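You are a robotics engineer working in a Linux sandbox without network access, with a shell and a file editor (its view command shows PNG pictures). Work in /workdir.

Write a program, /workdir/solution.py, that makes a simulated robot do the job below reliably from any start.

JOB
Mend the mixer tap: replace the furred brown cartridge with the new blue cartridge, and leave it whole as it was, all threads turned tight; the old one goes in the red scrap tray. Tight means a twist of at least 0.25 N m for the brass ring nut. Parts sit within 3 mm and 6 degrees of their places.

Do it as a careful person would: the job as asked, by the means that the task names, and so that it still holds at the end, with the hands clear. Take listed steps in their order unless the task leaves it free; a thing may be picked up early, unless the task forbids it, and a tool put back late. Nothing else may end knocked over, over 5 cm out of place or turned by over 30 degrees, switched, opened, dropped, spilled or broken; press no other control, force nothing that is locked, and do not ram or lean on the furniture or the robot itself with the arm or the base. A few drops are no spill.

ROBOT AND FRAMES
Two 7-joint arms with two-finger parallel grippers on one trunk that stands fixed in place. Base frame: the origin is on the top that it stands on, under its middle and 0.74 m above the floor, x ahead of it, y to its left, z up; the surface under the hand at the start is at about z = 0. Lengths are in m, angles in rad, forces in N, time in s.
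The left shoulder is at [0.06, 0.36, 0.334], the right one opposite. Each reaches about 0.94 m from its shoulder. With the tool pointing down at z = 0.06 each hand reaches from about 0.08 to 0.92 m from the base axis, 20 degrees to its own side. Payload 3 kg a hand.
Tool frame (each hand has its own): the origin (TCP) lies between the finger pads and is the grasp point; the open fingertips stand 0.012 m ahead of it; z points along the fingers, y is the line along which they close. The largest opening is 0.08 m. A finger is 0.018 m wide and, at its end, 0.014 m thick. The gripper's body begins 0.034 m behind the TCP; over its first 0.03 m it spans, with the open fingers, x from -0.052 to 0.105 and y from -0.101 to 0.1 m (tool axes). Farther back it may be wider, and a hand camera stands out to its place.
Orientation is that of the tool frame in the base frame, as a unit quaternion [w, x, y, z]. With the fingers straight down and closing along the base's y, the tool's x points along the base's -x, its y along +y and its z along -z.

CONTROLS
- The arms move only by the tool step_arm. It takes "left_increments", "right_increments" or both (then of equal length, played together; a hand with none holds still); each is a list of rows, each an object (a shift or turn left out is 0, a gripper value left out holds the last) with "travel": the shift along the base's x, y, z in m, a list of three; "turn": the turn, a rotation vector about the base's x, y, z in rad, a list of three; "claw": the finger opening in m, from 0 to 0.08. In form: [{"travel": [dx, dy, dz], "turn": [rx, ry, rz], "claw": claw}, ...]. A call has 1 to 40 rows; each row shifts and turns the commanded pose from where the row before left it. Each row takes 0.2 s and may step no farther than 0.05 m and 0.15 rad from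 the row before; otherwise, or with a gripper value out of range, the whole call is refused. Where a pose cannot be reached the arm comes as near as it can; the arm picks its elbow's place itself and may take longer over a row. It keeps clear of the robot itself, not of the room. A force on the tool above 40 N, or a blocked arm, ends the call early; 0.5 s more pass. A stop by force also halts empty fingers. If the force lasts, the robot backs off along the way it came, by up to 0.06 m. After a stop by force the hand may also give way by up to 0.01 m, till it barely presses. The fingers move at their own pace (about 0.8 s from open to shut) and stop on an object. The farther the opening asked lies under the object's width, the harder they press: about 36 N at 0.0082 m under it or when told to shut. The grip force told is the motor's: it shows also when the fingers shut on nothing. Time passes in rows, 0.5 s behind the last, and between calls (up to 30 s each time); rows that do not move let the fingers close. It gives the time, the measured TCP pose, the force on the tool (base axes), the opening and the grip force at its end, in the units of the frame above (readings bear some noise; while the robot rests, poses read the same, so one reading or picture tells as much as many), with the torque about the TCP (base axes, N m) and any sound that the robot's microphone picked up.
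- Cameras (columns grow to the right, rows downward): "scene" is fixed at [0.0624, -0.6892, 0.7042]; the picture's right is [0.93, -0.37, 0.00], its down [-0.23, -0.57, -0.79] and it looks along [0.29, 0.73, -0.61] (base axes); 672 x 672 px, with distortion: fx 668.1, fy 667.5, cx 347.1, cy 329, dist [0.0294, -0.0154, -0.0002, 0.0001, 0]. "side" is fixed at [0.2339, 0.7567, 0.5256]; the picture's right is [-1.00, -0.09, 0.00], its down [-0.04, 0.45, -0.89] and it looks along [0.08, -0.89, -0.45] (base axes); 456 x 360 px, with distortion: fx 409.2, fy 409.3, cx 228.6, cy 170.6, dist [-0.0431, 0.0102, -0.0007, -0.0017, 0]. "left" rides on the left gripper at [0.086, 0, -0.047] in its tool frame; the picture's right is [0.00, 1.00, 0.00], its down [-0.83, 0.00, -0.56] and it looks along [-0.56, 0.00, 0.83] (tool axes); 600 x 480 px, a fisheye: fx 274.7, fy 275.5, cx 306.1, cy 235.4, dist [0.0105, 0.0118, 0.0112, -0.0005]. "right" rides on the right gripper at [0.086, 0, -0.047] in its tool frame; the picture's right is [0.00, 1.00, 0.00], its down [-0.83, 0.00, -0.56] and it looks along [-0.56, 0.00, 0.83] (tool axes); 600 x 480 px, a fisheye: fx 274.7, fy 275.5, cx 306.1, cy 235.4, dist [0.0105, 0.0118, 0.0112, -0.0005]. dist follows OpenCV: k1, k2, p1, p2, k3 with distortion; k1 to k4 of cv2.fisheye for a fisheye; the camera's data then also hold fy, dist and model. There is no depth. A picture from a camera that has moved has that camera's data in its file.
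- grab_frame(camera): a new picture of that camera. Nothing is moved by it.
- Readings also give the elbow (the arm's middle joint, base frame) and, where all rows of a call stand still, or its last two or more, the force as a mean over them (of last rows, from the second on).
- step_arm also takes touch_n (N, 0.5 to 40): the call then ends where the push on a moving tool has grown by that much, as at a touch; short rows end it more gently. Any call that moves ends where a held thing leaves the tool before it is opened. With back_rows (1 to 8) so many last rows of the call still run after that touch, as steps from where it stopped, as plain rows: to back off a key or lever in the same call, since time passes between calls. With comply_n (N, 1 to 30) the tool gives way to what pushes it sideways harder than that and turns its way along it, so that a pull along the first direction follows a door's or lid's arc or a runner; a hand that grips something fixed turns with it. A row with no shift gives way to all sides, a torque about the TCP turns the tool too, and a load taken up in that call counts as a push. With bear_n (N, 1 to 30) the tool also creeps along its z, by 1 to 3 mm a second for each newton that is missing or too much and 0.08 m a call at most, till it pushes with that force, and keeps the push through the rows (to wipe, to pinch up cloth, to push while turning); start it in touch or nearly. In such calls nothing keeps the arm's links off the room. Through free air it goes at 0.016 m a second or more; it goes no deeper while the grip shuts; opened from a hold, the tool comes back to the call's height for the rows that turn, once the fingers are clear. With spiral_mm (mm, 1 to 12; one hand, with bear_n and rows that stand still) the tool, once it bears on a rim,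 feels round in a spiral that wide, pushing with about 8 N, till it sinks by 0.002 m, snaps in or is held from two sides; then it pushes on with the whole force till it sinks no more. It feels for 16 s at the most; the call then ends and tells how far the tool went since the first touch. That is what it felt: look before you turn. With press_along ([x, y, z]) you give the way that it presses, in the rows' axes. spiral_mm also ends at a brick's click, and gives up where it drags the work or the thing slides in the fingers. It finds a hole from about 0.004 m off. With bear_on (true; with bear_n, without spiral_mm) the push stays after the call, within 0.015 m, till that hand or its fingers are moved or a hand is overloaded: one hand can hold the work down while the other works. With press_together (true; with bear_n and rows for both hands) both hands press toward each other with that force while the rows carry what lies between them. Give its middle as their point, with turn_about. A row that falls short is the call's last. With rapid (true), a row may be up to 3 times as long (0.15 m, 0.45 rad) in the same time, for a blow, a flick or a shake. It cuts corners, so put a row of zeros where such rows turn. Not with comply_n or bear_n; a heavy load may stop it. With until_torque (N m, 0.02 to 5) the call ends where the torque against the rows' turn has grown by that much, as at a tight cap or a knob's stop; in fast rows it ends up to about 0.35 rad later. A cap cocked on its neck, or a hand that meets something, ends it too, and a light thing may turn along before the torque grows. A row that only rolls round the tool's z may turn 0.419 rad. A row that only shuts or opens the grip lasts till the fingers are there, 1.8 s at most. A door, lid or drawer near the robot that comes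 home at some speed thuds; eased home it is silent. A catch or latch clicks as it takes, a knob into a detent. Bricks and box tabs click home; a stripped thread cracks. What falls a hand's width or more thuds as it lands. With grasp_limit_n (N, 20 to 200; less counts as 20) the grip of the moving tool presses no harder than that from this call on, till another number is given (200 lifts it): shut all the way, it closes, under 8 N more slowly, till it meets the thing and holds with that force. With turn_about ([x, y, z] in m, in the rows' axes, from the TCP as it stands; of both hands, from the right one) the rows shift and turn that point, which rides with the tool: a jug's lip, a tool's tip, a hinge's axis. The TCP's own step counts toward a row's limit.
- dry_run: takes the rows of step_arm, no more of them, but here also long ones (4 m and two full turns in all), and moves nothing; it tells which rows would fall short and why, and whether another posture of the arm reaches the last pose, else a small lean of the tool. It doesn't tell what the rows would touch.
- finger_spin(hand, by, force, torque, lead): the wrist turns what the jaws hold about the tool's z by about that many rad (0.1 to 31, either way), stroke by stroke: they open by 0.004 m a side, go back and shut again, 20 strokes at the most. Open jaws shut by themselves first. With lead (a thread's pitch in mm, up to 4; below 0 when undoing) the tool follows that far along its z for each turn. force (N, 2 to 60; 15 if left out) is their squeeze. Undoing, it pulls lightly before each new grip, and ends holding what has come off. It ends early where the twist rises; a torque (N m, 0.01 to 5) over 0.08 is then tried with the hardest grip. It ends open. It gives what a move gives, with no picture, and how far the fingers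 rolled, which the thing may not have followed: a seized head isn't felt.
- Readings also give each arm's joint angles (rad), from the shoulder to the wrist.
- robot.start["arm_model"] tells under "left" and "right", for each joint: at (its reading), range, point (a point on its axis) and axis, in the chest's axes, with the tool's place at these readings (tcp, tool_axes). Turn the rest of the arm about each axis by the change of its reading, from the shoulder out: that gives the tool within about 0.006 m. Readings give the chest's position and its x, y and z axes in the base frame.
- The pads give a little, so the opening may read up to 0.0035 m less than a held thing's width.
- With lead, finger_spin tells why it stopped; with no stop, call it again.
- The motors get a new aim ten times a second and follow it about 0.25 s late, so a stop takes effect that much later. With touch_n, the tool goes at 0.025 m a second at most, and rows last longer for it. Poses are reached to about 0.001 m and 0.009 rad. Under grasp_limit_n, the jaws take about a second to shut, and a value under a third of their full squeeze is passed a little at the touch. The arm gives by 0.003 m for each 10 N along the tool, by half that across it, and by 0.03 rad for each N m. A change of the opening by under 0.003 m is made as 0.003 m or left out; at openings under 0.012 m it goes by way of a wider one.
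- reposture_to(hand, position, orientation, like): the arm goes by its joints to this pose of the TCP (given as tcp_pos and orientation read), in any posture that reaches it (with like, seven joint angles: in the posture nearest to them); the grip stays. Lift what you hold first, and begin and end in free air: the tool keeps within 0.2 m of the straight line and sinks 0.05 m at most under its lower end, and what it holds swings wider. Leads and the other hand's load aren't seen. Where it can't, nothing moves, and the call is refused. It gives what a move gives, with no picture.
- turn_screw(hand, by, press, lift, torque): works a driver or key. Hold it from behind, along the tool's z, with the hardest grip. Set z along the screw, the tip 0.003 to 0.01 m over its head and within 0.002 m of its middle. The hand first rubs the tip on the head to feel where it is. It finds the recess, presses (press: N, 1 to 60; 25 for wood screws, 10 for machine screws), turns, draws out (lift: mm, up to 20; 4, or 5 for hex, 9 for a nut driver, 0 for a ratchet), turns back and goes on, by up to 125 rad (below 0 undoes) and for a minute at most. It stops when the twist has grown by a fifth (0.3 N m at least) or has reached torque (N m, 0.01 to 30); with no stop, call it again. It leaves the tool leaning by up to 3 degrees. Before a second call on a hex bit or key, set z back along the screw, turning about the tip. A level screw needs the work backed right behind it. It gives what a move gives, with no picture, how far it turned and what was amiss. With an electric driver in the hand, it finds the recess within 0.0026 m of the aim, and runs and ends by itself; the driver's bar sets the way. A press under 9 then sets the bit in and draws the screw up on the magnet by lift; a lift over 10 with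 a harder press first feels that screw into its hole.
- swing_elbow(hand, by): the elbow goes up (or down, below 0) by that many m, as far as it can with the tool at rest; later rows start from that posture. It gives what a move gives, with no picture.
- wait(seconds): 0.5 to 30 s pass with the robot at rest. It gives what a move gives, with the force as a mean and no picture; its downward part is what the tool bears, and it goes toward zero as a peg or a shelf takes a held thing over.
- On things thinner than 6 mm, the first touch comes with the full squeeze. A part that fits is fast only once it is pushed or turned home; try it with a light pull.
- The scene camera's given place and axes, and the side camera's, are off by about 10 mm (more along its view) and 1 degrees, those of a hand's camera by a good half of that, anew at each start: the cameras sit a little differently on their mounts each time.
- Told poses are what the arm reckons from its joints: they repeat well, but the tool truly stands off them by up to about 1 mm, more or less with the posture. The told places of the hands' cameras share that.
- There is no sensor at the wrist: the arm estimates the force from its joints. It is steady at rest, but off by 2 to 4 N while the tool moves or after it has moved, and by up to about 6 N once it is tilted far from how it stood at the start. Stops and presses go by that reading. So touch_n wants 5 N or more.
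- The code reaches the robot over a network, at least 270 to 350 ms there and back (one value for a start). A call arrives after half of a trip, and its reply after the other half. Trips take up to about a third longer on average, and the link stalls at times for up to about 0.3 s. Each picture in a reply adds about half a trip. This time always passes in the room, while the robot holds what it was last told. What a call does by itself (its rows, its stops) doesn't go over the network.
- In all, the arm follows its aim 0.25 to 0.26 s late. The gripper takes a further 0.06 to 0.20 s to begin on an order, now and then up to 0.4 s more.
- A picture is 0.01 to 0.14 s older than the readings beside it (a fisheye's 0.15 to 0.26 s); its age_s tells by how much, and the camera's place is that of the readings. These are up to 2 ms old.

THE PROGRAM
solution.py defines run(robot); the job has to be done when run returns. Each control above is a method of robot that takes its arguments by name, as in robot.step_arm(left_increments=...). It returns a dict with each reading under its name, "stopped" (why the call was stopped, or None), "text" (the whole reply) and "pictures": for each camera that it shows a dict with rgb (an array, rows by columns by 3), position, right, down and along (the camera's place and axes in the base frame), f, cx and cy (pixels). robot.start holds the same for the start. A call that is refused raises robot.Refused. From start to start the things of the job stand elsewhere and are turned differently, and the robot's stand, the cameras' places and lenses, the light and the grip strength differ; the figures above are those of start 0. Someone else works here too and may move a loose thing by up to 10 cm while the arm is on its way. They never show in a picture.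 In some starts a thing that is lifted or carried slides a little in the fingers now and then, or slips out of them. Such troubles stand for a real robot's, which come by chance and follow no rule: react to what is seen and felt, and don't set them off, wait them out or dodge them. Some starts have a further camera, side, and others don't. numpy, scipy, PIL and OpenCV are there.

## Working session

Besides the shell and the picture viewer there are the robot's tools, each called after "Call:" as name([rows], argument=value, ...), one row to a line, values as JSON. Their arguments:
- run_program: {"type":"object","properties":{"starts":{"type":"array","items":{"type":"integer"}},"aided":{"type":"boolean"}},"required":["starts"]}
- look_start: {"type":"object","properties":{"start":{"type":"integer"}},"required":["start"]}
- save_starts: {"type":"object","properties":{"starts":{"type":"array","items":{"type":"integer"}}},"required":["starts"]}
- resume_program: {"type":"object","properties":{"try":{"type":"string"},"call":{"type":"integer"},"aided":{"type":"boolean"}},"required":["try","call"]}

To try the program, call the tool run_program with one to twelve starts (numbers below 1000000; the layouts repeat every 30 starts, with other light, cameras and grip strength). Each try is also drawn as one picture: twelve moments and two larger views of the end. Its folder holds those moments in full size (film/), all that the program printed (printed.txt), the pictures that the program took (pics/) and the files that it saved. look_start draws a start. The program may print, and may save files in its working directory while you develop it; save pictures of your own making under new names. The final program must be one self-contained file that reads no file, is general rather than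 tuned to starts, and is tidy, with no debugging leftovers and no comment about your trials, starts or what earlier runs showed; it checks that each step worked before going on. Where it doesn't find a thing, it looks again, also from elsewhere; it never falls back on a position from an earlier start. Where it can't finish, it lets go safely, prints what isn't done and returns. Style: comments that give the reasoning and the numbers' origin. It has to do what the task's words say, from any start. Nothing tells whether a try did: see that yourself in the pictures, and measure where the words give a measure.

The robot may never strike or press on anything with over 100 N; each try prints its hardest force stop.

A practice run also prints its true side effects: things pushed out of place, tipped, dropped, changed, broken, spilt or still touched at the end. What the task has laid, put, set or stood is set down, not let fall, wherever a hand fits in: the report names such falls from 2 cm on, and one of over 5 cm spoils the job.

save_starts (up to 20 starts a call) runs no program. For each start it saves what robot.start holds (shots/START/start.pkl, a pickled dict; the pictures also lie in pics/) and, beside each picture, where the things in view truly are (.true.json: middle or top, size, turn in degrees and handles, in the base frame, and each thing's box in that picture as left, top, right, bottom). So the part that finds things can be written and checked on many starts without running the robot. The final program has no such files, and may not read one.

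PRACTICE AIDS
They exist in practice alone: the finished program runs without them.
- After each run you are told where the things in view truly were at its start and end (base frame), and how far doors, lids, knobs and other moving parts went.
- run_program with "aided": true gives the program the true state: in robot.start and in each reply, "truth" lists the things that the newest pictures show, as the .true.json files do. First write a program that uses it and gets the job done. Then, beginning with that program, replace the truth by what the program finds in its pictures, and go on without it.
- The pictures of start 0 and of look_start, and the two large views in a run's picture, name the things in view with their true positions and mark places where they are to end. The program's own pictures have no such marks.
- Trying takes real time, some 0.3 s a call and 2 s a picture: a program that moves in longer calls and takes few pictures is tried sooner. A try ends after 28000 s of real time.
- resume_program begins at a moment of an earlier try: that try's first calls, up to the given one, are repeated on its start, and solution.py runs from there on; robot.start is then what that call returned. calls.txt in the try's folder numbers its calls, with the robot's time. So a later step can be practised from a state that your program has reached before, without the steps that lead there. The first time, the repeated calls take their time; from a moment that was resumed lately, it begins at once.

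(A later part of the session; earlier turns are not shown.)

```bash
cd /workdir/dev; cat src/p4*.py src/p5*.py src/p6*.py
```

```text
# --------------------------------------------------------------------------------------------
# The tap, known by its granite slab; the slab also serves to correct the camera's mount
# --------------------------------------------------------------------------------------------

SPECKLE_CELL = 0.5 * MM
SPECKLE_PLANE = grid(np.arange(-0.10, 0.185, SPECKLE_CELL), np.arange(-0.115, 0.115, SPECKLE_CELL), SLAB_TOP)


def spot_tap(view):
    """Poses that the tap may have, to about 1 cm: its slab is a speckled, grey rectangle."""
    cell = 3 * MM
    plane = grid(np.arange(-0.05, 0.75, cell), np.arange(-0.5, 0.5, cell), SLAB_TOP)
    pixels = view.pixels(plane)
    # Speckles change in every direction at once; wood grain and print change mainly in one.
    speckle = np.sqrt(np.maximum(cv2.cornerMinEigenVal(view.contrast[..., 0], 3, ksize=3), 0))
    speckle = blur(sample(speckle * view.clear, pixels), 1.5)
    speckle = np.minimum(speckle / (np.percentile(speckle, 97) + 1e-6), 1)
    brown = sample(view.tints.sum(2), pixels)
    grey, wood = np.median(brown[speckle > 0.99]), np.percentile(brown[sample(view.clear, pixels) > 0], 75)
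    stone = speckle * np.clip(2 - 3 * (brown - grey) / max(wood - grey, 0.2), 0, 1)
    x0, x1, half = SLAB.boxes[0, :3]
    window = grid(np.arange(-50, 51) * cell, np.arange(-50, 51) * cell, 0)
    found = []
    for yaw in np.arange(0, 180, 3) * DEG:
        beyond = (abs(carry(upright(0, 0, 0, -yaw), window)[..., :2]) - ((x1 - x0) / 2, half)).max(-1)
        inner, rim = beyond < 0, (beyond >= 0) & (beyond < 0.015)
        match = cv2.filter2D(stone.astype(np.float32), -1, (inner / inner.sum() - rim / rim.sum()).astype(np.float32))
        _, score, _, (column, row) = cv2.minMaxLoc(match)
        found.append((score, upright(*plane[row, column, :2], 0, yaw)))
    peaks = [found[i] for i in range(len(found)) if found[i - 1][0] <= found[i][0] >= found[(i + 1) % len(found)][0]]
    return [middle @ upright(0, 0, 0, flip) @ frame((-(x0 + x1) / 2, 0, 0))
            for score, middle in sorted(peaks, key=lambda peak: -peak[0])[:3] if score > 0.2 for flip in (0, np.pi)]


def fit_slab(views, tap, reach=5.0):
    """Lays the slab's outline on the step from grey stone to brown wood. Returns pose and agreement."""
    stone = carry(tap, grid(np.linspace(-0.04, 0.13, 40), np.array([-0.06, -0.05, 0.05, 0.06]), SLAB_TOP))

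    def brownness(view):
        red, _, blue = blur(view.rgb, 0.8).transpose(2, 0, 1)
        cast = np.exp(np.median(tints(sample(view.rgb, view.pixels(stone))).sum(-1)))
        return 2 * (red - cast * blue) / (blur(view.rgb.mean(2), 10) + 25)

    return refine(views, SLAB, tap, (0.02, 0.02, 0, 0, 0, 0.1), reach=reach, behind=[(WHOLE_TAP, tap)], channels=brownness)


def speckle_map(view, tap):
    """The slab's pattern as seen from straight above, freed of shading."""
    image = sample(view.rgb.mean(2), view.pixels(carry(tap, SPECKLE_PLANE)))
    image = blur(image, 1) - blur(image, 8)
    return image / np.sqrt(blur(image * image, 12) + 4)


def match_speckles(one, other, reach):
    """Pairs of points (tap frame) where two speckle maps show the same, at most reach cells apart."""
    def summit(before, at, after):
        return 0.5 * (before - after) / min(before - 2 * at + after, -1e-9)

    half, pairs = 16, []
    rim = half + reach
    for row in range(86, one.shape[0] - 85, 24):
        for column in range(86, one.shape[1] - 85, 24):
            patch = one[row - half:row + half + 1, column - half:column + half + 1]
            match = cv2.matchTemplate(other[row - rim:row + rim + 1, column - rim:column + rim + 1], patch,
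                                      cv2.TM_CCOEFF_NORMED)
            _, best, _, (a, b) = cv2.minMaxLoc(match)
            if best > 0.7 and patch.std() > 0.3 and 0 < min(a, b) and max(a, b) < 2 * reach:
                shift = (a + summit(*match[b, a - 1:a + 2]) - reach, b + summit(*match[b - 1:b + 2, a]) - reach, 0)
                pairs.append((SPECKLE_PLANE[row, column], SPECKLE_PLANE[row, column] + np.array(shift) * SPECKLE_CELL))
    return np.reshape(pairs, (-1, 2, 3)).swapaxes(0, 1)


def calibrate(views, tap):
    """Corrects the camera's mount, which is told only to about 6 mm and 0.6 degrees.

    The speckles lie in one level plane, so with the right mount they fall on the same spots in
    every view. Returns the median distance that is left between them.
    """
    for reach in (50, 10, 4):  # the first pass has to span the errors of two views
        maps = [speckle_map(view, tap) for view in views]
        pairs = []
        for i, j in zip(*np.triu_indices(len(views), 1)):
            spots = match_speckles(maps[i], maps[j], reach)
            if spots.shape[1] > 5:
                pairs.append([(view, view.rays(view.pixels(carry(tap, points))))
                              for view, points in zip((views[i], views[j]), spots)])
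        if len(pairs) < len(views):
            return np.inf

        def gaps(mount):
            return np.concatenate([(a.meet(rays_a, SLAB_TOP, mount) - b.meet(rays_b, SLAB_TOP, mount))[:, :2].ravel()
                                   for (a, rays_a), (b, rays_b) in pairs]) / MM

        result = least_squares(gaps, views[0].mount, loss='cauchy', f_scale=0.3 if reach < 50 else 1.0, x_scale=0.005)
        views[0].mount[:] = result.x
    return float(np.median(abs(result.fun))) * MM


def track_tap(view, tap, pattern):
    """The tap's pose in this view from its remembered pattern; None unless it is within 2 cm."""
    for reach in (50, 6):
        known, seen = match_speckles(pattern, speckle_map(view, tap), reach)
        if len(known) < 12:
            return None
        result = least_squares(lambda p: (carry(upright(p[0], p[1], 0, p[2]), known) - seen)[:, :2].ravel() / MM,
                               [*np.median(seen - known, 0)[:2], 0.0], loss='cauchy', f_scale=0.5, x_scale=0.01)
        tap = tap @ upright(*result.x[:2], 0, result.x[2])
    return tap if (abs(result.fun.reshape(-1, 2)).max(1) < 0.7).sum() >= 12 else None


# --------------------------------------------------------------------------------------------
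# The table top
# --------------------------------------------------------------------------------------------

class Table:
    """A map of the bare wood, and of what stands tall: the leaflet, the wall, all that wasn't seen."""

    CELL = 5 * MM
    PLANE = grid(np.arange(-0.05, 0.9, CELL), np.arange(-0.85, 0.75, CELL), 0.0)

    def __init__(self, views, tap):
        seen = [sample(view.tints, view.pixels(self.PLANE)) for view in views]
        shown = [sample(view.clear, view.pixels(self.PLANE)) > 0.99 for view in views]
        in_tap = carry(inverse(tap), self.PLANE) + 0.01 * UP
        near = np.hypot(in_tap[..., 0], in_tap[..., 1]) < 0.35
        # The colours of stone and wood in this light; wood is the browner half of all round the tap.
        self.grey = np.median(np.vstack([t[s & SLAB.contains(in_tap)] for t, s in zip(seen, shown)]), 0)
        around = np.vstack([t[s & near] for t, s in zip(seen, shown)])
        self.wood = np.median(around[around.sum(1) > np.median(around.sum(1))], 0)
        # What one view loses behind a thing or in a glare, another shows.
        bare = np.any([self.is_wood(t) & s for t, s in zip(seen, shown)], 0).astype(np.uint8)
        bare = cv2.morphologyEx(bare, cv2.MORPH_OPEN, np.ones((3, 3)))
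        bare &= np.isin(*self.patches(bare, 0.02))
        self.free_map = self.distances(bare)
        # The leaflet hides up to half of the wall's foot.
        self.wall = np.percentile((self.PLANE[..., 0] * bare).max(1)[bare.any(1)], 75)
        tall = ((bare == 0) & ~SLAB.contains(in_tap, 0.02)).astype(np.uint8)
        tall = cv2.morphologyEx(tall, cv2.MORPH_OPEN, np.ones((7, 7)))
        tall = np.isin(*self.patches(tall, 0.045)).astype(np.uint8)  # the trays are smaller than that
        for x, y, radius in ((0.03, 0.36, 0.09), (0.03, -0.36, 0.09), (0.02, 0.0, 0.05)):  # the robot's feet and mast
            tall[np.hypot(self.PLANE[..., 0] - x, self.PLANE[..., 1] - y) < radius] = 1
        self.room_map = self.distances(1 - tall)

    def distances(self, mask):
        """Each cell's distance to the mask's border; below 0 outside the mask."""
        return (cv2.distanceTransform(mask, cv2.DIST_L2, 5) - cv2.distanceTransform(1 - mask, cv2.DIST_L2, 5)) * self.CELL

    def patches(self, mask, area):
        """The mask's labelled patches, and the labels of those with at least that area."""
        _, labels, stats, _ = cv2.connectedComponentsWithStats(mask, connectivity=4)
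        return labels, 1 + np.flatnonzero(stats[1:, cv2.CC_STAT_AREA] * self.CELL ** 2 > area)

    def is_wood(self, tint):
        return ((tint.sum(-1) > 0.55 * self.grey.sum() + 0.45 * self.wood.sum())
                & (abs((tint - self.wood) @ (1, -1)) < 0.25))

    def read(self, layer, points):
        return sample(layer, (np.atleast_2d(points)[..., :2] - self.PLANE[0, 0, :2]) / self.CELL)

    def room(self, points):
        """Distance to the nearest tall thing or edge; below 0 inside one."""
        return self.read(self.room_map, points)

    def free(self, points):
        """Distance to the nearest spot that is not bare wood; below 0 in a tray or on the slab."""
        return self.read(self.free_map, points)

    def gap(self, points):
        """The least distance of these points from the wall and from what else stands tall."""
        # The leaflet is 0.27 m high and leans back by 20 degrees, which leaves room above its foot.
        room = np.maximum(self.room(points), self.room(points - points[:, 2:] * (0.3, 0, 0)))
        return min(self.wall - points[:, 0].max(), room[points[:, 2] < 0.28].min(initial=1))

    def mark_taken(self, spot):
        self.free_map = np.minimum(self.free_map, np.hypot(*(self.PLANE - spot)[..., :2].T).T).astype(np.float32)

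    def red_tray(self, view):
        """The middle of the scrap tray (0.13 m square), or None unless nearly all of it shows."""
        plane = self.PLANE + 0.02 * UP  # its outline is mostly that of its rim
        pixels = view.pixels(plane)
        red = (sample(view.tints, pixels) - self.wood) @ (1, -1) > 0.45
        red = (red & (sample(view.clear, pixels) > 0.99)).astype(np.uint8)
        labels, large = self.patches(red, 0.006)
        for label in large:
            cells = np.argwhere(labels == label)[:, ::-1].astype(np.float32)
            middle, sides, _ = cv2.minAreaRect(cells)
            if 0.115 < min(sides) * self.CELL and max(sides) * self.CELL < 0.16:
                return self.PLANE[0, 0] + np.array([*middle, 0]) * self.CELL
        return None


# --------------------------------------------------------------------------------------------
# Finding the parts
# --------------------------------------------------------------------------------------------

TILE = 0.06  # over this distance a part's outline only shifts in the picture


def spread(*spans):
    """All sums of steps; each span is (a direction, from, to, step), the last three in mm."""
    shifts = np.zeros((1, 3))
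    for way, low, high, step in spans:
        steps = np.arange(low, high + step / 2, step)[:, None] * MM * np.array(way)
        shifts = (shifts[:, None] + steps).reshape(-1, 3)
    return shifts


def level_spread(reach, step):
    return spread(((1, 0, 0), -reach, reach, step), ((0, 1, 0), -reach, reach, step))


def best_guesses(view, part, trials, behind, count):
    """The best few of the trials, each a pose and the shifts to try on it."""
    found = []
    for pose, shifts in trials:
        scores = scan(view, part.shape, pose, shifts, behind)
        found.append((scores.max(), frame(shifts[scores.argmax()]) @ pose))
    return [pose for _, pose in sorted(found, key=lambda guess: -guess[0])[:count]]


def best_fit(views, part, guesses, freedom, axes=None, behind=()):
    """The best of the guesses once each is refined, and its agreement."""
    fits = [refine(views, part.shape, guess, freedom, axes, reach=3, behind=behind) for guess in guesses]
    return max(fits, key=lambda fit: fit[1], default=(None, 0.0))


def looks_round(part, pose):
    return abs(pose[2, 2]) > 0.99 and part.key is None


def resting_trials(part, rest, around, reach, tap, allowed):
    """Every way to lie in this rest, on the table or the slab, where allowed(points) holds."""
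    shifts = level_spread(TILE / MM / 2, 2)
    tiles = np.arange(-round(reach / TILE), round(reach / TILE) + 1) * TILE
    yaws = [0.0] if looks_round(part, rest) else np.arange(0, 360, 5 if part is LEVER else 10) * DEG
    for tile in grid(around[0] + tiles, around[1] + tiles, 0).reshape(-1, 3):
        on_slab = SLAB.contains(carry(inverse(tap), tile + shifts + 0.01 * UP))
        free = allowed(tile + shifts)
        for height, where in ((0.0, free & ~on_slab), (SLAB_TOP, free & on_slab)):
            for yaw in yaws if where.any() else ():
                pose = upright(0, 0, height, yaw) @ rest
                yield frame(tile - carry(pose, part.middle) * (1, 1, 0)) @ pose, shifts[where]


def perched_trials(part, tap):
    """Every way to sit on the tap: home, part of the way in, or askew on its mouth."""
    shifts = spread(((1, 0, 0), -6, 6, 2), ((0, 1, 0), -6, 6, 2), (UP, 0, (part.mouth - part.seat) / MM + 4, 2))
    leans = [np.zeros(3)] + [12 * DEG * toward(way) for way in np.arange(0, 360, 60) * DEG]
    for yaw in [0.0] if part.key is None else np.arange(0, 360, 6) * DEG:
        for lean in leans:
            yield tap @ frame(part.seat * UP, lean) @ upright(0, 0, 0, yaw), shifts


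def find_near(view, part, pose, behind, drag=8):
    """Pose and agreement of a part that is thought to rest at this pose, within drag mm."""
    middle = carry(pose, part.middle)
    yaws = (0,) if looks_round(part, pose) else (-8, -4, 0, 4, 8)
    trials = [(turned(pose, yaw * DEG * UP, middle), level_spread(drag, 1)) for yaw in yaws]
    freedom = (3 * MM, 3 * MM, 0, 0, 0, 0.05 * (len(yaws) > 1))  # one view tells height and lean too poorly
    return best_fit([view], part, best_guesses(view, part, trials, behind, 2), freedom, behind=behind)


def find_held(view, part, held):
    """Pose (tool frame) and agreement of a held part. It can slide and turn only between the pads."""
    x, y, z = view.tool[:3, :3].T
    pose, freedom = view.tool @ held, (2 * MM, 1 * MM, 2 * MM, 0.015, 0.04, 0.04)
    trials = [(turned(pose @ upright(0, 0, 0, yaw * DEG), pitch * DEG * y, view.tool[:3, 3]),
               spread((x, -8, 8, 1), (z, -6, 10, 1)))
              for pitch in range(-18, 19, 3) for yaw in ((0,) if part.key is None else (-12, -6, 0, 6, 12))]
    same = best_fit([view], part, [pose], freedom, view.tool[:3, :3])
    slid = best_fit([view], part, best_guesses(view, part, trials, (), 4), freedom, view.tool[:3, :3])
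    pose, agreement = slid if slid[1] > 1.08 * same[1] else same  # a slide has to be plain to see
    return inverse(view.tool) @ pose, agreement


def blueness(view, points, grey):
    """Blue over red as a logarithm, against the grey stone's: about 1 on the new cartridge."""
    pixels = view.pixels(points)
    return (grey.sum() - sample(view.tints.sum(2), pixels)) * sample(view.clear, pixels)


def right_colour(views, part, pose, grey):
    """The two cartridges differ only in colour: the blue one reads 0.3 and more, the brown -0.2."""
    blue = max(np.percentile(blueness(view, carry(pose, 0.7 * part.points), grey), 70) for view in views)
    return (blue > 0.2) == (part is NEW) or part not in (OLD, NEW)


def lug_shows(views, pose):
    """The agreement of the lug's edges: about 0.4 if it is there, 0 if not, None if no view faces it."""
    facing = [view for view in views if abs(heading(carry(inverse(pose), view.eye()))) < 50 * DEG]
    return max((rate([view], LUG, pose @ upright(0, 0, 0, yaw)) for view in facing for yaw in np.arange(-6, 7, 2) * DEG),
               default=None)


def blue_spots(view, grey):
    """Middles of the deep blue patches, largest first, if they were at the cartridge's height."""
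    plane = grid(np.arange(0.05, 0.8, 2 * MM), np.arange(-0.7, 0.6, 2 * MM), 0.03)
    blue = (blueness(view, plane, grey) > 0.6).astype(np.uint8)
    _, _, stats, middles = cv2.connectedComponentsWithStats(cv2.dilate(blue, np.ones((5, 5))))
    areas = stats[:, cv2.CC_STAT_AREA] * (2 * MM) ** 2
    return [plane[0, 0] + 2 * MM * np.array([*middles[i], 0]) for i in np.argsort(-areas) if 7e-4 < areas[i] < 6e-3]


# --------------------------------------------------------------------------------------------
# One arm
# --------------------------------------------------------------------------------------------

class Trouble(Exception):
    """A step didn't work; it may be tried again after a new look."""


class Lost(Exception):
    """Trying again has not helped, so the job can't be finished."""


FINGERS_DOWN = frame(turn=(np.pi, 0, 0))  # tool z down, tool x along the base's x


def tool_at(place, yaw, tilt=0.0):
    """A tool pose with its camera toward yaw; a tilt above 0 raises the camera's side."""
    return upright(*place, yaw) @ FINGERS_DOWN @ frame(turn=(0, tilt, 0))


def lean_and_yaw(pose):
    """Splits a tool's orientation into a yaw with the fingers down and the lean after it."""
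    axis = np.cross(-UP, pose[:3, 2])
    size = np.linalg.norm(axis)
    lean = axis / (size + 1e-12) * np.arctan2(size, -pose[2, 2])
    return lean, heading(Rotation.from_rotvec(-lean).apply(pose[:3, 0]))


class Arm:
    # The wrist's roll, counted from where the camera faces the shoulder. The last joint's range
    # is 164 degrees either way from 45; 30 are kept for what the elbow's own moves take of it.
    ROLL_MIDDLE, ROLL_SPAN = 45 * DEG, 134 * DEG

    def __init__(self, robot, side):
        self.robot, self.side = robot, side
        self.outward = 1 if side == 'left' else -1
        self.shoulder = np.array([0.06, 0.36 * self.outward, 0.334])
        self.mount = np.zeros(6)
        self.holding = None  # the width of what the fingers hold
        self.sounds = ''
        self.fell_short = False
        self.note(robot.start)
        self.aim = self.pose  # the commanded pose, from which all rows count

    def note(self, reply):
        self.reply = reply
        w, *xyz = reply[self.side + '_orientation']
        self.pose = frame(reply[self.side + '_tcp_pos'], Rotation.from_quat([*xyz, w]).as_rotvec())
        self.place = self.pose[:3, 3]
        self.opening = reply[self.side + '_width']
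        self.force = np.array(reply[self.side + '_force'])
        self.twist = reply[self.side + '_torque'][2]
        self.sounds += ' '.join(line for line in reply['text'].splitlines() if 'heard' in line)

    def look(self):
        picture = self.robot.grab_frame(camera=self.side)['pictures'][self.side]
        return View(picture, self.place, self.opening, self.mount)

    def middle_yaw(self, place):
        """The tool's yaw at this place with the last joint in the middle of its range."""
        return heading(self.shoulder - place) - self.outward * self.ROLL_MIDDLE

    def roll(self, pose):
        return wrap(lean_and_yaw(pose)[1] - self.middle_yaw(pose[:3, 3]))

    def reaches(self, pose):
        """The wrist, 0.21 m behind the TCP, has to keep off both arms' feet and within this one's length."""
        wrist = pose[:3, 3] - 0.21 * pose[:3, 2]
        return (0.285 < apart(wrist, self.shoulder) < 0.775 and apart(pose[:3, 3], self.shoulder) > 0.19
                and apart(wrist, self.shoulder * (1, -1, 1)) > 0.22 and abs(self.roll(pose)) < self.ROLL_SPAN)

    def can_go(self, *goals):
        """Whether the robot itself finds this way in reach and clear of its other arm."""
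        reply = self.robot.dry_run(**{self.side + '_increments': self.rows(goals, 0.1, 0.35)})
        return 'fall short' not in reply['text']

    def play(self, rows, **options):
        """Runs rows of step_arm. Returns whether a touch, a force or a twist ended them early."""
        for first in range(0, len(rows), 40):
            batch = rows[first:first + 40]
            try:
                self.note(self.robot.step_arm(**{self.side + '_increments': batch}, **options))
            except self.robot.Refused as refusal:
                raise Trouble(f'the robot refused a move ({refusal})') from None
            self.fell_short = 'out of reach' in self.reply['text']
            if self.reply['stopped'] or self.fell_short or 'bear_n' in options:
                self.aim = self.pose  # the robot has taken a new aim about here
            else:
                for row in batch:
                    place = self.aim[:3, 3] + row.get('travel', 0)
                    self.aim = frame(turn=row.get('turn', (0, 0, 0))) @ self.aim
                    self.aim[:3, 3] = place
            if self.holding is not None and self.opening < self.holding / 2:
                self.holding = None
                raise Trouble('the part slipped out of the fingers')
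            if self.reply['stopped']:
                return True
            if self.fell_short:
                break
        return False

    def rows(self, goals, pace, turn_pace=0.14):
        """Rows from the aim through the goals; the wrist never rolls across its stops."""
        rows, now = [], self.aim
        for goal in goals:
            ends = [(pose[:3, 3], lean_and_yaw(pose)[0], self.roll(pose)) for pose in (now, goal)]
            shift, leaning, rolling = (b - a for a, b in zip(*ends))
            rolling += wrap(self.middle_yaw(ends[1][0]) - self.middle_yaw(ends[0][0]))
            yaw = lean_and_yaw(now)[1]
            count = int(max(np.linalg.norm(shift) / pace, (np.linalg.norm(leaning) + abs(rolling)) / turn_pace)) + 1
            for share in np.arange(1, count + 1) / count:
                pose = frame(turn=ends[0][1] + share * leaning) @ tool_at((0, 0, 0), yaw + share * rolling)
                turn = Rotation.from_matrix(pose[:3, :3] @ now[:3, :3].T).as_rotvec()
                rows.append({'travel': (shift / count).tolist(), 'turn': turn.tolist()})
                now = pose
            now = goal
        return rows

    def move(self, *goals, opening=None):
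        """Through free air, by way of all the goals: 0.2 m/s empty and 0.125 m/s with a part."""
        rows = self.rows(goals, 0.04 if self.holding is None else 0.025)
        if opening is not None:
            rows[0]['claw'] = opening
        if self.play(rows):
            raise Trouble('the hand met something on its way')
        if self.fell_short and np.linalg.norm(self.place - goals[-1][:3, 3]) > 0.02:
            raise Trouble('a pose was out of reach')
        # Readings scatter by 0.4 mm round the true aim, so they correct the reckoned one by a share.
        off = inverse(self.aim) @ self.pose
        share = 0.35 if np.linalg.norm(off[:3, 3]) < 1.5 * MM else 1.0
        self.aim = self.aim @ frame(share * off[:3, 3], share * Rotation.from_matrix(off[:3, :3]).as_rotvec())

    def settle(self, goal):
        """Moves there, and again while more than the arm's usual scatter is left."""
        for _ in range(4):
            self.move(goal)
            off = inverse(goal) @ self.pose
            if np.linalg.norm(off[:3, 3]) < 0.7 * MM and Rotation.from_matrix(off[:3, :3]).magnitude() < 0.01:
                return
        if self.fell_short:
            raise Trouble('a pose was out of reach')

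    def feel(self, shift, push=8.0, pace=4 * MM):
        """Moves slowly by the shift, or till something resists. Returns whether something did.

        The force is told 2 to 4 N off in motion, so a stop counts only if it comes twice at one spot.
        """
        goal, way = self.aim[:3, 3] + shift, np.array(shift) / np.linalg.norm(shift)
        for attempt in range(8):
            before, aim = self.place, self.aim
            rest = (goal - aim[:3, 3]) @ way
            count = int(abs(rest) / pace) + 1
            if not self.play([{'travel': (way * rest / count).tolist()}] * count, touch_n=push):
                return False
            self.aim = shifted(aim, way * ((self.place - aim[:3, 3]) @ way))  # it stays on the rows' line
            if attempt and (self.place - before) @ way < 1 * MM:
                break
        return True

    def press(self, force, rows=({},) * 7, lift=0.0, **options):
        """Pushes straight down with that force through the rows, then takes the push off and lifts."""
        self.play(list(rows), bear_n=force, press_along=[0, 0, -1], **options)
        self.play([{'travel': [0, 0, 0.3 * MM * force + lift]}])  # the arm gives by 3 mm for each 10 N
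        self.aim = self.pose

    def spin(self, angle, **options):
        """Rolls the wrist by that angle, anticlockwise as seen from above."""
        count = int(abs(angle) / 0.35) + 1
        return self.play([{'turn': (-self.aim[:3, 2] * angle / count).tolist()}] * count, **options)

    def grip(self, width):
        """Shuts the fingers on something of that width. The pads give by up to 3.5 mm; a tray's rim adds 3."""
        self.play([{'claw': 0.0}, {}, {}])
        if not -4 * MM < self.opening - width < 2 * MM:
            raise Trouble(f'the fingers shut to {self.opening / MM:.0f} mm, not to {width / MM:.0f} mm')
        self.holding = width

    def open(self, opening):
        self.holding = None
        self.play([{'claw': min(opening, 0.08)}, {}])
```

```bash
cd /workdir/dev; cat src/p7*.py; cat devhook.py d7.py h.py
```

```text
# --------------------------------------------------------------------------------------------
# Getting about, and keeping track of where things are
# --------------------------------------------------------------------------------------------

CRUISE = 0.25    # at this TCP height a held cartridge's foot passes 15 mm over the fitted lever
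STANDOFF = 0.05  # from where the last look before a grip is taken
RIM = 0.028      # the height that clears a tray
SEEN = 0.28      # a part's edges agree by 0.35 to 0.55 where it is


def finger_points(opening):
    """Points (tool frame) on the fingers, which thicken toward their roots."""
    return np.vstack([grid(np.array([-0.009, 0.009]), side * (opening / 2 + np.array([0, thick])), z).reshape(-1, 3)
                      for side in (-1, 1) for thick, z in ((0.014, 0.012), (0.018, -0.005), (0.03, -0.02))])


# Points (tool frame) on the palm, the camera and the wrist.
HAND = np.vstack([grid(np.linspace(-0.052, 0.04, 7), np.linspace(-0.1, 0.1, 14), z).reshape(-1, 3) for z in (-0.034, -0.09)]
                 + [grid(np.linspace(0.055, 0.105, 4), np.linspace(-0.025, 0.025, 4), z).reshape(-1, 3) for z in (-0.034, -0.07)]
                 + [radius * toward(angle) + z * UP for angle in np.arange(0, 360, 20) * DEG
                    for radius, z in ((0.055, -0.14), (0.09, -0.21), (0.07, -0.27))])
APPROACH = np.vstack([HAND, HAND - STANDOFF * UP])  # the room that it takes up as it comes and goes


class Scout:
    """The right arm does all the work: it reaches the tap and both trays. The left keeps away."""

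    def __init__(self, robot):
        self.arm, self.idle_arm = Arm(robot, 'right'), Arm(robot, 'left')
        self.tap = self.pattern = self.table = self.tray = None
        self.lying = {}   # the last known pose of each loose part
        self.held = None  # the held part's pose in the tool frame
        self.misses = []  # tool poses at which a grip has failed

    def route(self, goal):
        """Up, off the wall, across and down to the goal. Near the leaflet the way goes higher."""
        ends, height, limit = (self.arm.aim, goal), CRUISE, np.inf
        if self.table is not None:
            line = np.linspace(*(pose[:3, 3] * (1, 1, 0) + 0.2 * UP for pose in ends), 20)
            height += 0.09 * (self.table.gap(line) < 0.1)
            limit = self.table.wall - 0.13  # the palm needs 0.115 m to turn round
        start, end = (shifted(pose, UP * max(height - pose[2, 3], 0)) for pose in ends)
        detour = [shifted(pose, (limit - pose[0, 3], 0, 0)) for pose in (start, end) if pose[0, 3] > limit]
        return [start, *detour, end, goal]

    def travel(self, goal, opening=None):
        up, *onward = self.route(goal)
        self.arm.move(up)
        self.arm.move(*onward, opening=opening)

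    def first_possible(self, tools):
        """The first of these tool poses that the arm can get to without touching wall or leaflet, or None."""
        refused = []
        for tool in filter(self.arm.reaches, tools):
            if self.table is not None and self.table.gap(carry(tool, APPROACH)) < 5 * MM:
                continue
            if not any(np.allclose(tool, other, atol=0.2) and apart(tool[:3, 3], other[:3, 3]) < 0.025 for other in refused):
                if self.arm.can_go(*self.route(tool @ frame(-STANDOFF * UP)), tool):
                    return tool
                refused.append(tool)
        return None

    def crowding(self, tool, opening, but=None):
        """How badly the hand would stand in the way of things there; 0 if it is clear of all."""
        hand, fingers = carry(tool, HAND), carry(tool, finger_points(opening))
        points = np.vstack([hand, fingers])
        things = [(part.shape, pose) for part, pose in self.lying.items() if part is not but]
        things += [(SLAB, self.tap), (BODY if but in self.lying and self.on_tap(self.lying[but]) else WHOLE_TAP, self.tap)]
        count = 0
        for shape, pose in things:
            inside = carry(inverse(pose), points)
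            count += shape.contains(inside, 8 * MM).any() and 1 + 2 * shape.contains(inside, 1 * MM).any()
        # The trays' rims are 25 mm high and run just inside where the bare wood ends.
        count += 2 * ((fingers[:, 2] < RIM) & (abs(self.table.free(fingers) + 0.004) < 0.012)).any()
        floor = np.where(self.table.free(hand) > 0.01, 0.004, RIM)
        return count + 50 * max(0.025 - self.table.gap(points), 0) + 300 * max((floor - hand[:, 2]).max(), 0)

    def is_clear(self, tool):
        return self.table is None or self.crowding(tool, 0.08) == 0

    def look_from(self, place, yaw=np.pi):
        """A picture from that place with the camera toward yaw, or from as near as the arm gets."""
        changes = sorted(((shift, turn) for shift in level_spread(240, 20) for turn in np.arange(-90, 91, 30) * DEG),
                         key=lambda change: np.linalg.norm(change[0]) + 0.06 * abs(change[1]))
        tool = self.first_possible(filter(self.is_clear, (tool_at(place + shift, yaw + turn) for shift, turn in changes)))
        if tool is None:
            raise Trouble('there is no place to look from')
        self.travel(tool, 0.08 if self.held is None else None)
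        return self.arm.look()

    def look_over(self, spot):
        return self.look_from(np.array([spot[0], spot[1], CRUISE]))

    def look_round(self, spot):
        """Up to four close pictures of the spot, from all sides and about 35 degrees off the vertical."""
        views = []
        for way in self.arm.middle_yaw(spot) + np.array([-135, -45, 45, 135]) * DEG:
            tools = (tool_at(spot + aside * toward(way) - CAMERA[0, 3] * toward(way + turn) + height * UP, way + turn)
                     for aside, height in ((0.125, 0.10), (0.09, 0.08), (0.125, 0.15), (0.07, 0.11), (0.125, 0.23))
                     for turn in np.array([0, -20, 20, -40, 40]) * DEG)
            tool = self.first_possible(filter(self.is_clear, tools))
            if tool is not None:
                self.travel(tool, 0.08)
                views.append(self.arm.look())
        return views or [self.look_over(spot)]

    # ---- the first look round ----

    def survey(self):
        """Finds the tap and the red tray and maps the table. Returns the pictures from over the tap."""
        aside = np.array([0.24, 0.88, 0.42])
        self.idle_arm.move(tool_at(aside, self.idle_arm.middle_yaw(aside)))
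        views = [self.look_from(np.array([0.36, -0.27, 0.40]))]
        for x, y in ((0.30, 0.05), (0.24, -0.05), (0.38, 0.12), (0.30, 0.0)):
            views.append(self.look_from(np.array([x, y, 0.40])))
            if self.measure_tap(spot_tap(views[-1]), views):
                break
        else:
            raise Trouble('the tap was not found')
        self.tray = self.table.red_tray(views[0])
        return views[1:]

    def measure_tap(self, guesses, views):
        """Six more views from round the slab fix the camera's mount, the tap's pose and its pattern."""
        if not guesses:
            return False
        middle = carry(guesses[0], np.array([0.04, 0, 0]))
        places = [middle + 0.055 * toward(k * 144 * DEG) + UP * (0.25, 0.31)[k % 2] for k in range(6)]
        close = [self.look_from(place, self.arm.middle_yaw(place) + (46 * k - 115) * DEG) for k, place in enumerate(places)]
        if calibrate(close, guesses[0]) > 0.6 * MM:
            self.arm.mount[:] = 0
            return False
        fits = [fit_slab(close, fit_slab(close, guess, 8)[0], 3) for guess in guesses]
        tap, slab = max(fits, key=lambda fit: fit[1] + rate(close, DOME.shape, fit[0] @ frame(DOME.seat * UP)))
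        log('tap', tap[:2, 3], heading(tap[:3, 0]) / DEG, slab, self.arm.mount * 1000)
        if slab < 0.22:
            return False
        views += close
        self.tap, self.pattern = tap, np.median([speckle_map(view, tap) for view in close], 0)
        self.table = Table(views, tap)
        return True

    # ---- the tap and the tray ----

    def seat(self, part):
        return self.tap @ upright(0, 0, part.seat, part.key or 0.0)

    def on_tap(self, pose):
        return apart(pose[:3, 3], self.tap[:3, 3]) < 0.03 and pose[2, 3] > 0.1

    def see_tap(self, view):
        """Updates the tap's pose from this view, or else from farther up. Returns whether all is as it was."""
        tap = tracked = track_tap(view, self.tap, self.pattern)
        for x, y in ((0, 0), (-0.06, 0.06), (0.06, -0.06)):
            if tap is None:
                view = self.look_from(self.tap[:3, 3] + (x, y, 0.38))
                poses = (track_tap(view, guess, self.pattern) for guess in [self.tap] + spot_tap(view))
                tap = next((pose for pose in poses if pose is not None), None)
        if tap is None:
            raise Trouble('the tap is out of sight')
        change, self.tap = inverse(self.tap) @ tap, tap
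        return tracked is not None and np.linalg.norm(change[:3, 3]) < 3 * MM and abs(heading(change[:3, 0])) < 0.05

    def see_tray(self):
        """Finds the red tray anew, looking first where it was. Returns the picture."""
        spots = [] if self.tray is None else [self.tray, self.tray + (0.05, 0.05, 0)]
        for x, y, _ in spots + self.sweep(self.tap[:3, 3]):
            view = self.look_from(np.array([x, y, 0.32]))
            tray = self.table.red_tray(view)
            if tray is not None:
                self.tray = tray
                return view
        raise Trouble('the red tray was not found')

    # ---- loose parts ----

    def screens(self):
        return [(BODY, self.tap), (SLAB, self.tap)]

    def sweep(self, near):
        """Spots that cover the table top, the nearest first."""
        spots = grid(np.arange(0.17, 0.7, 0.18), np.arange(-0.63, 0.5, 0.18), 0).reshape(-1, 3)
        return sorted(spots[self.table.room(spots) > -0.04], key=lambda spot: apart(spot, near))

    def see_part(self, part, view, drag=8):
        """Updates a loose part's pose from this view. Returns whether it still is about where it was."""
        pose, agreement = find_near(view, part, self.lying[part], self.screens(), drag)
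        log('see', part.name, round(agreement, 2), pose=pose, part=part)
        if agreement > SEEN:
            self.lying[part] = pose
        return agreement > SEEN

    def see_held(self, part, view):
        held, agreement = find_held(view, part, self.held)
        log('held', part.name, round(agreement, 2), pose=view.tool @ held, part=part)
        if agreement > SEEN / 2:  # the fingers hide some of it, and there is no doubt that it is there
            self.held = held

    def candidates(self, part, views, around, reach):
        """For each way that the part can rest, its best pose within reach and the agreement; best first."""
        others = [carry(pose, other.middle) for other, pose in self.lying.items() if other is not part]

        def allowed(points):
            gaps = [np.hypot(*(points - other)[:, :2].T) for other in others + [self.tap[:3, 3]]]
            return (self.table.room(points) > 0) & (np.min(gaps, 0) > 0.03)

        fits = []
        for rest in part.rests:
            trials = list(resting_trials(part, rest, around, reach, self.tap, allowed))
            guesses = [guess for view in views for guess in best_guesses(view, part, trials, self.screens(), 8 // len(views))
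                       if right_colour(views, part, guess, self.table.grey)]
            fits.append(best_fit(views, part, guesses, (3 * MM, 3 * MM, 2 * MM, 0.03, 0.03, 0.05), behind=self.screens()))
        log('candidates', part.name, [(round(fit[1], 2), fit[0] is not None and carry(fit[0], part.middle).round(3)) for fit in fits])
        return sorted(fits, key=lambda fit: -fit[1])

    def examine(self, part, spot):
        """Looks at the spot from all sides. If the part is there, notes its pose and returns True."""
        views = self.look_round(spot)
        if spot[2] > 0.1:
            trials = list(perched_trials(part, self.tap))
            guesses = [guess for view in views for guess in best_guesses(view, part, trials, self.screens(), 2)]
            pose, agreement = best_fit(views, part, guesses, (3 * MM,) * 3 + (0.08,) * 3, behind=self.screens())
        else:
            pose, agreement = self.candidates(part, views, spot, 0)[0]
        log('examine', part.name, len(views), round(agreement, 2), pose=pose, part=part)
        if agreement < SEEN:
            return False
        self.lying[part] = self.with_lug(views, pose) if part is NEW and pose[2, 2] > 0.7 else pose
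        return True

    def with_lug(self, views, pose):
        """The square stem tells the cartridge's turn only to a quarter; the lug tells the rest."""
        quarters = [pose @ upright(0, 0, 0, k * np.pi / 2) for k in range(4)]
        if self.on_tap(pose) and pose[2, 3] < NEW.seat + 0.012:  # that deep, the lug is in its slot
            return max(quarters, key=lambda quarter: quarter[:3, 0] @ self.seat(NEW)[:3, 0])
        # If no view shows it, it is on a side that none faced; the look in the hand checks that guess.
        quarters.sort(key=lambda quarter: quarter[0, 0])
        scores = [lug_shows(views, quarter) for quarter in quarters]
        pose = quarters[np.argmax([SEEN / 2 if score is None else score for score in scores])]
        log('lug', [c and round(float(c), 2) for c in scores], pose=pose, part=NEW)
        return pose

    def search(self, part, near):
        """Finds a part whose place is in doubt: on the tap, round where it last was, then anywhere."""
        if near[2] > 0.1 and apart(near, self.tap[:3, 3]) < 0.06:
            self.see_tap(self.look_over(self.tap[:3, 3]))
            if self.examine(part, carry(self.seat(part), part.middle)):
                return
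        for spot in [near] + self.sweep(near):
            tried = []
            for pose, agreement in self.candidates(part, [self.look_over(spot)], spot, 0.12):
                if agreement > 0.8 * SEEN and all(apart(carry(pose, part.middle), other) > 0.02 for other in tried):
                    tried.append(carry(pose, part.middle))
                    if self.examine(part, tried[-1]):
                        return
        raise Lost(f'the {part.name} was not found')


# ---- development hooks (never part of the final file) ----
import pickle as _pk, sys as _sys, time as _time
TRUTH = {}
_count = [0]
TN = {LEVER: 'chrome lever', DOME: 'chrome dome', NUT: 'brass ring nut', OLD: 'furred brown cartridge', NEW: 'blue cartridge'}
def _truth(rep):
    for t in rep.get('truth') or []: TRUTH[t['name']] = t
_last = [None]
def _look(self):
    rep = self.robot.grab_frame(camera=self.side); _truth(rep); _last[0] = {t['name']: t for t in rep.get('truth') or []}
    picture = rep['pictures'][self.side]
    f = _sys._getframe(1); names = []; part = ''
    while f.f_code.co_name not in ('run', 'persist', '_persist2'):
        names.append(f.f_code.co_name); part = part or getattr(f.f_locals.get('part'), 'name', ''); f = f.f_back
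    names = [n for n in names[::-1] if n not in ('look_from', '<listcomp>', '<lambda>')]
    name = '%03d_%s_%s' % (_count[0], '-'.join(names[-2:]), part.replace(' ', '')); _count[0] += 1
    d = {k: v for k, v in self.reply.items() if k not in ('pictures', 'arm_model')}
    d.update(pic=picture, truth=rep.get('truth'), hand=self.side, mount=self.mount.copy())
    _pk.dump(d, open(name + '.pkl', 'wb'))
    with open('log.txt', 'a') as f: print('@', name, file=f)
    v = View(picture, self.place, self.opening, self.mount); v.name = name
    return v
Arm.look = _look
_note = Arm.note
def _note2(self, reply):
    _note(self, reply); _truth(reply)
    extra = [x for x in reply['text'].split('\n') if not x.startswith(('clock', 'left_', 'right_', 'chest', 'left joints allow', 'right joints allow'))]
    lean, yaw = lean_and_yaw(self.pose)
    with open('log.txt', 'a') as f:
        f.write('[%.1f] %s p=%s yaw=%.1f lean=%s F=%s Tz=%.2f w=%.4f g=%.0f j7=%.2f %s\n' % (reply['clock'], self.side[0], self.place.round(4), yaw / DEG, (lean[:2] / DEG).round(1), self.force, self.twist, self.opening, reply[self.side + '_grip_force'], reply[self.side + '_joint angles'][6], ' | '.join(extra)[:220]))
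Arm.note = _note2
def log(*a, pose=None, part=None):
    if pose is not None:
        a += ('at', carry(pose, part.middle).round(3), 'tilt %.0f' % (np.arccos(np.clip(pose[2, 2], -1, 1)) / DEG))
        t = (_last[0] or {}).get(TN[part])
        if t is not None:
            mid = part.middle if part not in (OLD, NEW) else np.array([0.0017, 0, 0.035])
            dy = wrap(heading(pose[:3, 0]) - t['yaw'] * DEG + (np.pi / 2 if part in (OLD, NEW) else 0)) / DEG
            a += ('ERR', ((carry(pose, mid) - t['centre']) * 1000).round(1), 'dyaw %.1f' % dy if part.key is not None else '', 'truetilt', t['tilt'])
    with open('log.txt', 'a') as f: print('#', *a, file=f)
np.set_printoptions(suppress=True, linewidth=200, precision=4)
# fault injection: parts are let fall in motion, somewhere on their way
_travel = Job.travel; _persist = Job.persist; _now = [None]; _rng = [None]
def _persist2(self, step, part):
    _now[0] = part
    if _rng[0] is None: _rng[0] = np.random.default_rng(int(1e4 * self.arm.place[0]) + SEED)
    return _persist(self, step, part)
Job.persist = _persist2
def _travel2(self, goal, opening=None):
    part, arm, rng = _now[0], self.arm, _rng[0]
    if arm.holding is not None and DROPS.get(part, 0) > 0 and rng.random() < CHANCE:
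        rows = arm.rows(self.route(goal), 0.025)
        if len(rows) > 6:
            DROPS[part] -= 1
            k = int(rng.integers(0, min(len(rows) - 3, 22))); rows[k]['claw'] = 0.08; arm.holding = None
            arm.play(rows[:k + 3] + [{}] * 5)
            rep = arm.robot.grab_frame(camera='right'); t = {x['name']: x for x in rep['truth']}.get(TN[part])
            print('DROP', part.name, arm.place.round(2), '->', t and (t['centre'], t['tilt'])); log('DROP', part.name)
            raise Trouble('injected')
    _travel(self, goal, opening)
Job.travel = _travel2
SEED = 1
CHANCE = 0.6
DROPS = {LEVER: 1, DOME: 1, NUT: 1, OLD: 1, NEW: 1}
"""dev helpers: load the sources and saved pictures"""
import pickle, glob, sys, os
SRC = os.path.dirname(os.path.abspath(__file__)) + '/src/'
for f in sorted(glob.glob(SRC + 'p*.py')): exec(compile(open(f).read(), f, 'exec'))
np.set_printoptions(suppress=True, linewidth=200, precision=4)
def load(f, mount, hand='right'):
    d = pickle.load(open(f, 'rb'))
    hand = d.get('hand', hand)
    v = View(d['pic'], d[hand + '_tcp_pos'], d[hand + '_width'], mount)
    v.truth = {t['name']: t for t in d['truth'] or []}; v.name = os.path.basename(f)[:-4]; v.d = d
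    return v
def draw(v, items, scale=4, pad=15, box=None, text=''):
    px = [v.outline(*it)[1] for it in items]
    allp = np.vstack(px)
    if box is None:
        c = (allp.min(0) + allp.max(0)) / 2; r = (allp.max(0) - allp.min(0)).max() / 2 + pad
    else: c, r = np.array(box[:2]), box[2]
    S = scale if scale > 20 else 600
    k = S / (2 * r)
    M = np.array([[k, 0, S / 2 - k * c[0]], [0, k, S / 2 - k * c[1]]])
    im = cv2.warpAffine(np.clip(v.rgb * min(2.5, 110 / v.rgb.mean()), 0, 255).astype(np.uint8)[:, :, ::-1], M, (S, S), flags=cv2.INTER_CUBIC)
    for p, col in zip(px, [(0, 255, 0), (255, 255, 0), (255, 0, 255), (0, 255, 255)] * 3):
        for q in p @ M[:, :2].T + M[:, 2]: cv2.circle(im, tuple(np.round(q * 4).astype(int)), 5, col, -1, cv2.LINE_AA, 2)
    cv2.putText(im, v.name + ' ' + text, (3, 14), 0, 0.5, (0, 255, 255), 1)
    return im
def sheet(ims, cols=3, out='/tmp/a.png'):
    h = max(i.shape[0] for i in ims); w = max(i.shape[1] for i in ims)
    M = np.zeros((-(-len(ims) // cols) * h, cols * w, 3), np.uint8)
    for k, im in enumerate(ims): M[k // cols * h:k // cols * h + im.shape[0], k % cols * w:k % cols * w + im.shape[1]] = im
    cv2.imwrite(out, M)
def log(*a): print('  #', *a)
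TN = {LEVER: 'chrome lever', DOME: 'chrome dome', NUT: 'brass ring nut', OLD: 'furred brown cartridge', NEW: 'blue cartridge'}
def ld(f):
    if not f.startswith('/'): f = sorted(glob.glob('/workdir/runs/' + f + '*.pkl'))[0]
    m = pickle.load(open(f, 'rb'))['mount']
    if int(f.split('/')[-2][:3]) <= 18: m[:3] += CAMERA[:3, :3].T @ (0, 0, -0.002)
    v = load(f, m); v.name = f.split('/')[-2].replace('start', '') + ' ' + v.name[:3]; v.file = f
    return v
def true_pose(v, part):
    t = v.truth.get(TN[part])
    if t is None: return None
    c = np.array(t['centre']); yaw = t['yaw'] * DEG
    if part in (NEW, OLD):
        yaw -= np.pi / 2
        return upright(*(c - 0.0017 * toward(yaw))[:2], c[2] - 0.035, yaw)
    if part is LEVER:
        R = upright(0, 0, 0, yaw) @ frame(turn=(0, t['tilt'] * DEG, 0))
        return frame(c - R[:3, :3] @ np.array([0.038, 0, 0.012])) @ R
    return upright(*c[:2], c[2] - t['size'][2] / 2, yaw)
def crop(v, shape, pose, S=600, pad=15):
    allp = v.outline(shape, pose)[1]
    c = (allp.min(0) + allp.max(0)) / 2; r = (allp.max(0) - allp.min(0)).max() / 2 + pad
    k = S / (2 * r); M = np.array([[k, 0, S / 2 - k * c[0]], [0, k, S / 2 - k * c[1]]])
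    return cv2.warpAffine(np.clip(v.rgb * min(2.5, 110 / v.rgb.mean()), 0, 255).astype(np.uint8)[:, :, ::-1], M, (S, S), flags=cv2.INTER_CUBIC)
```

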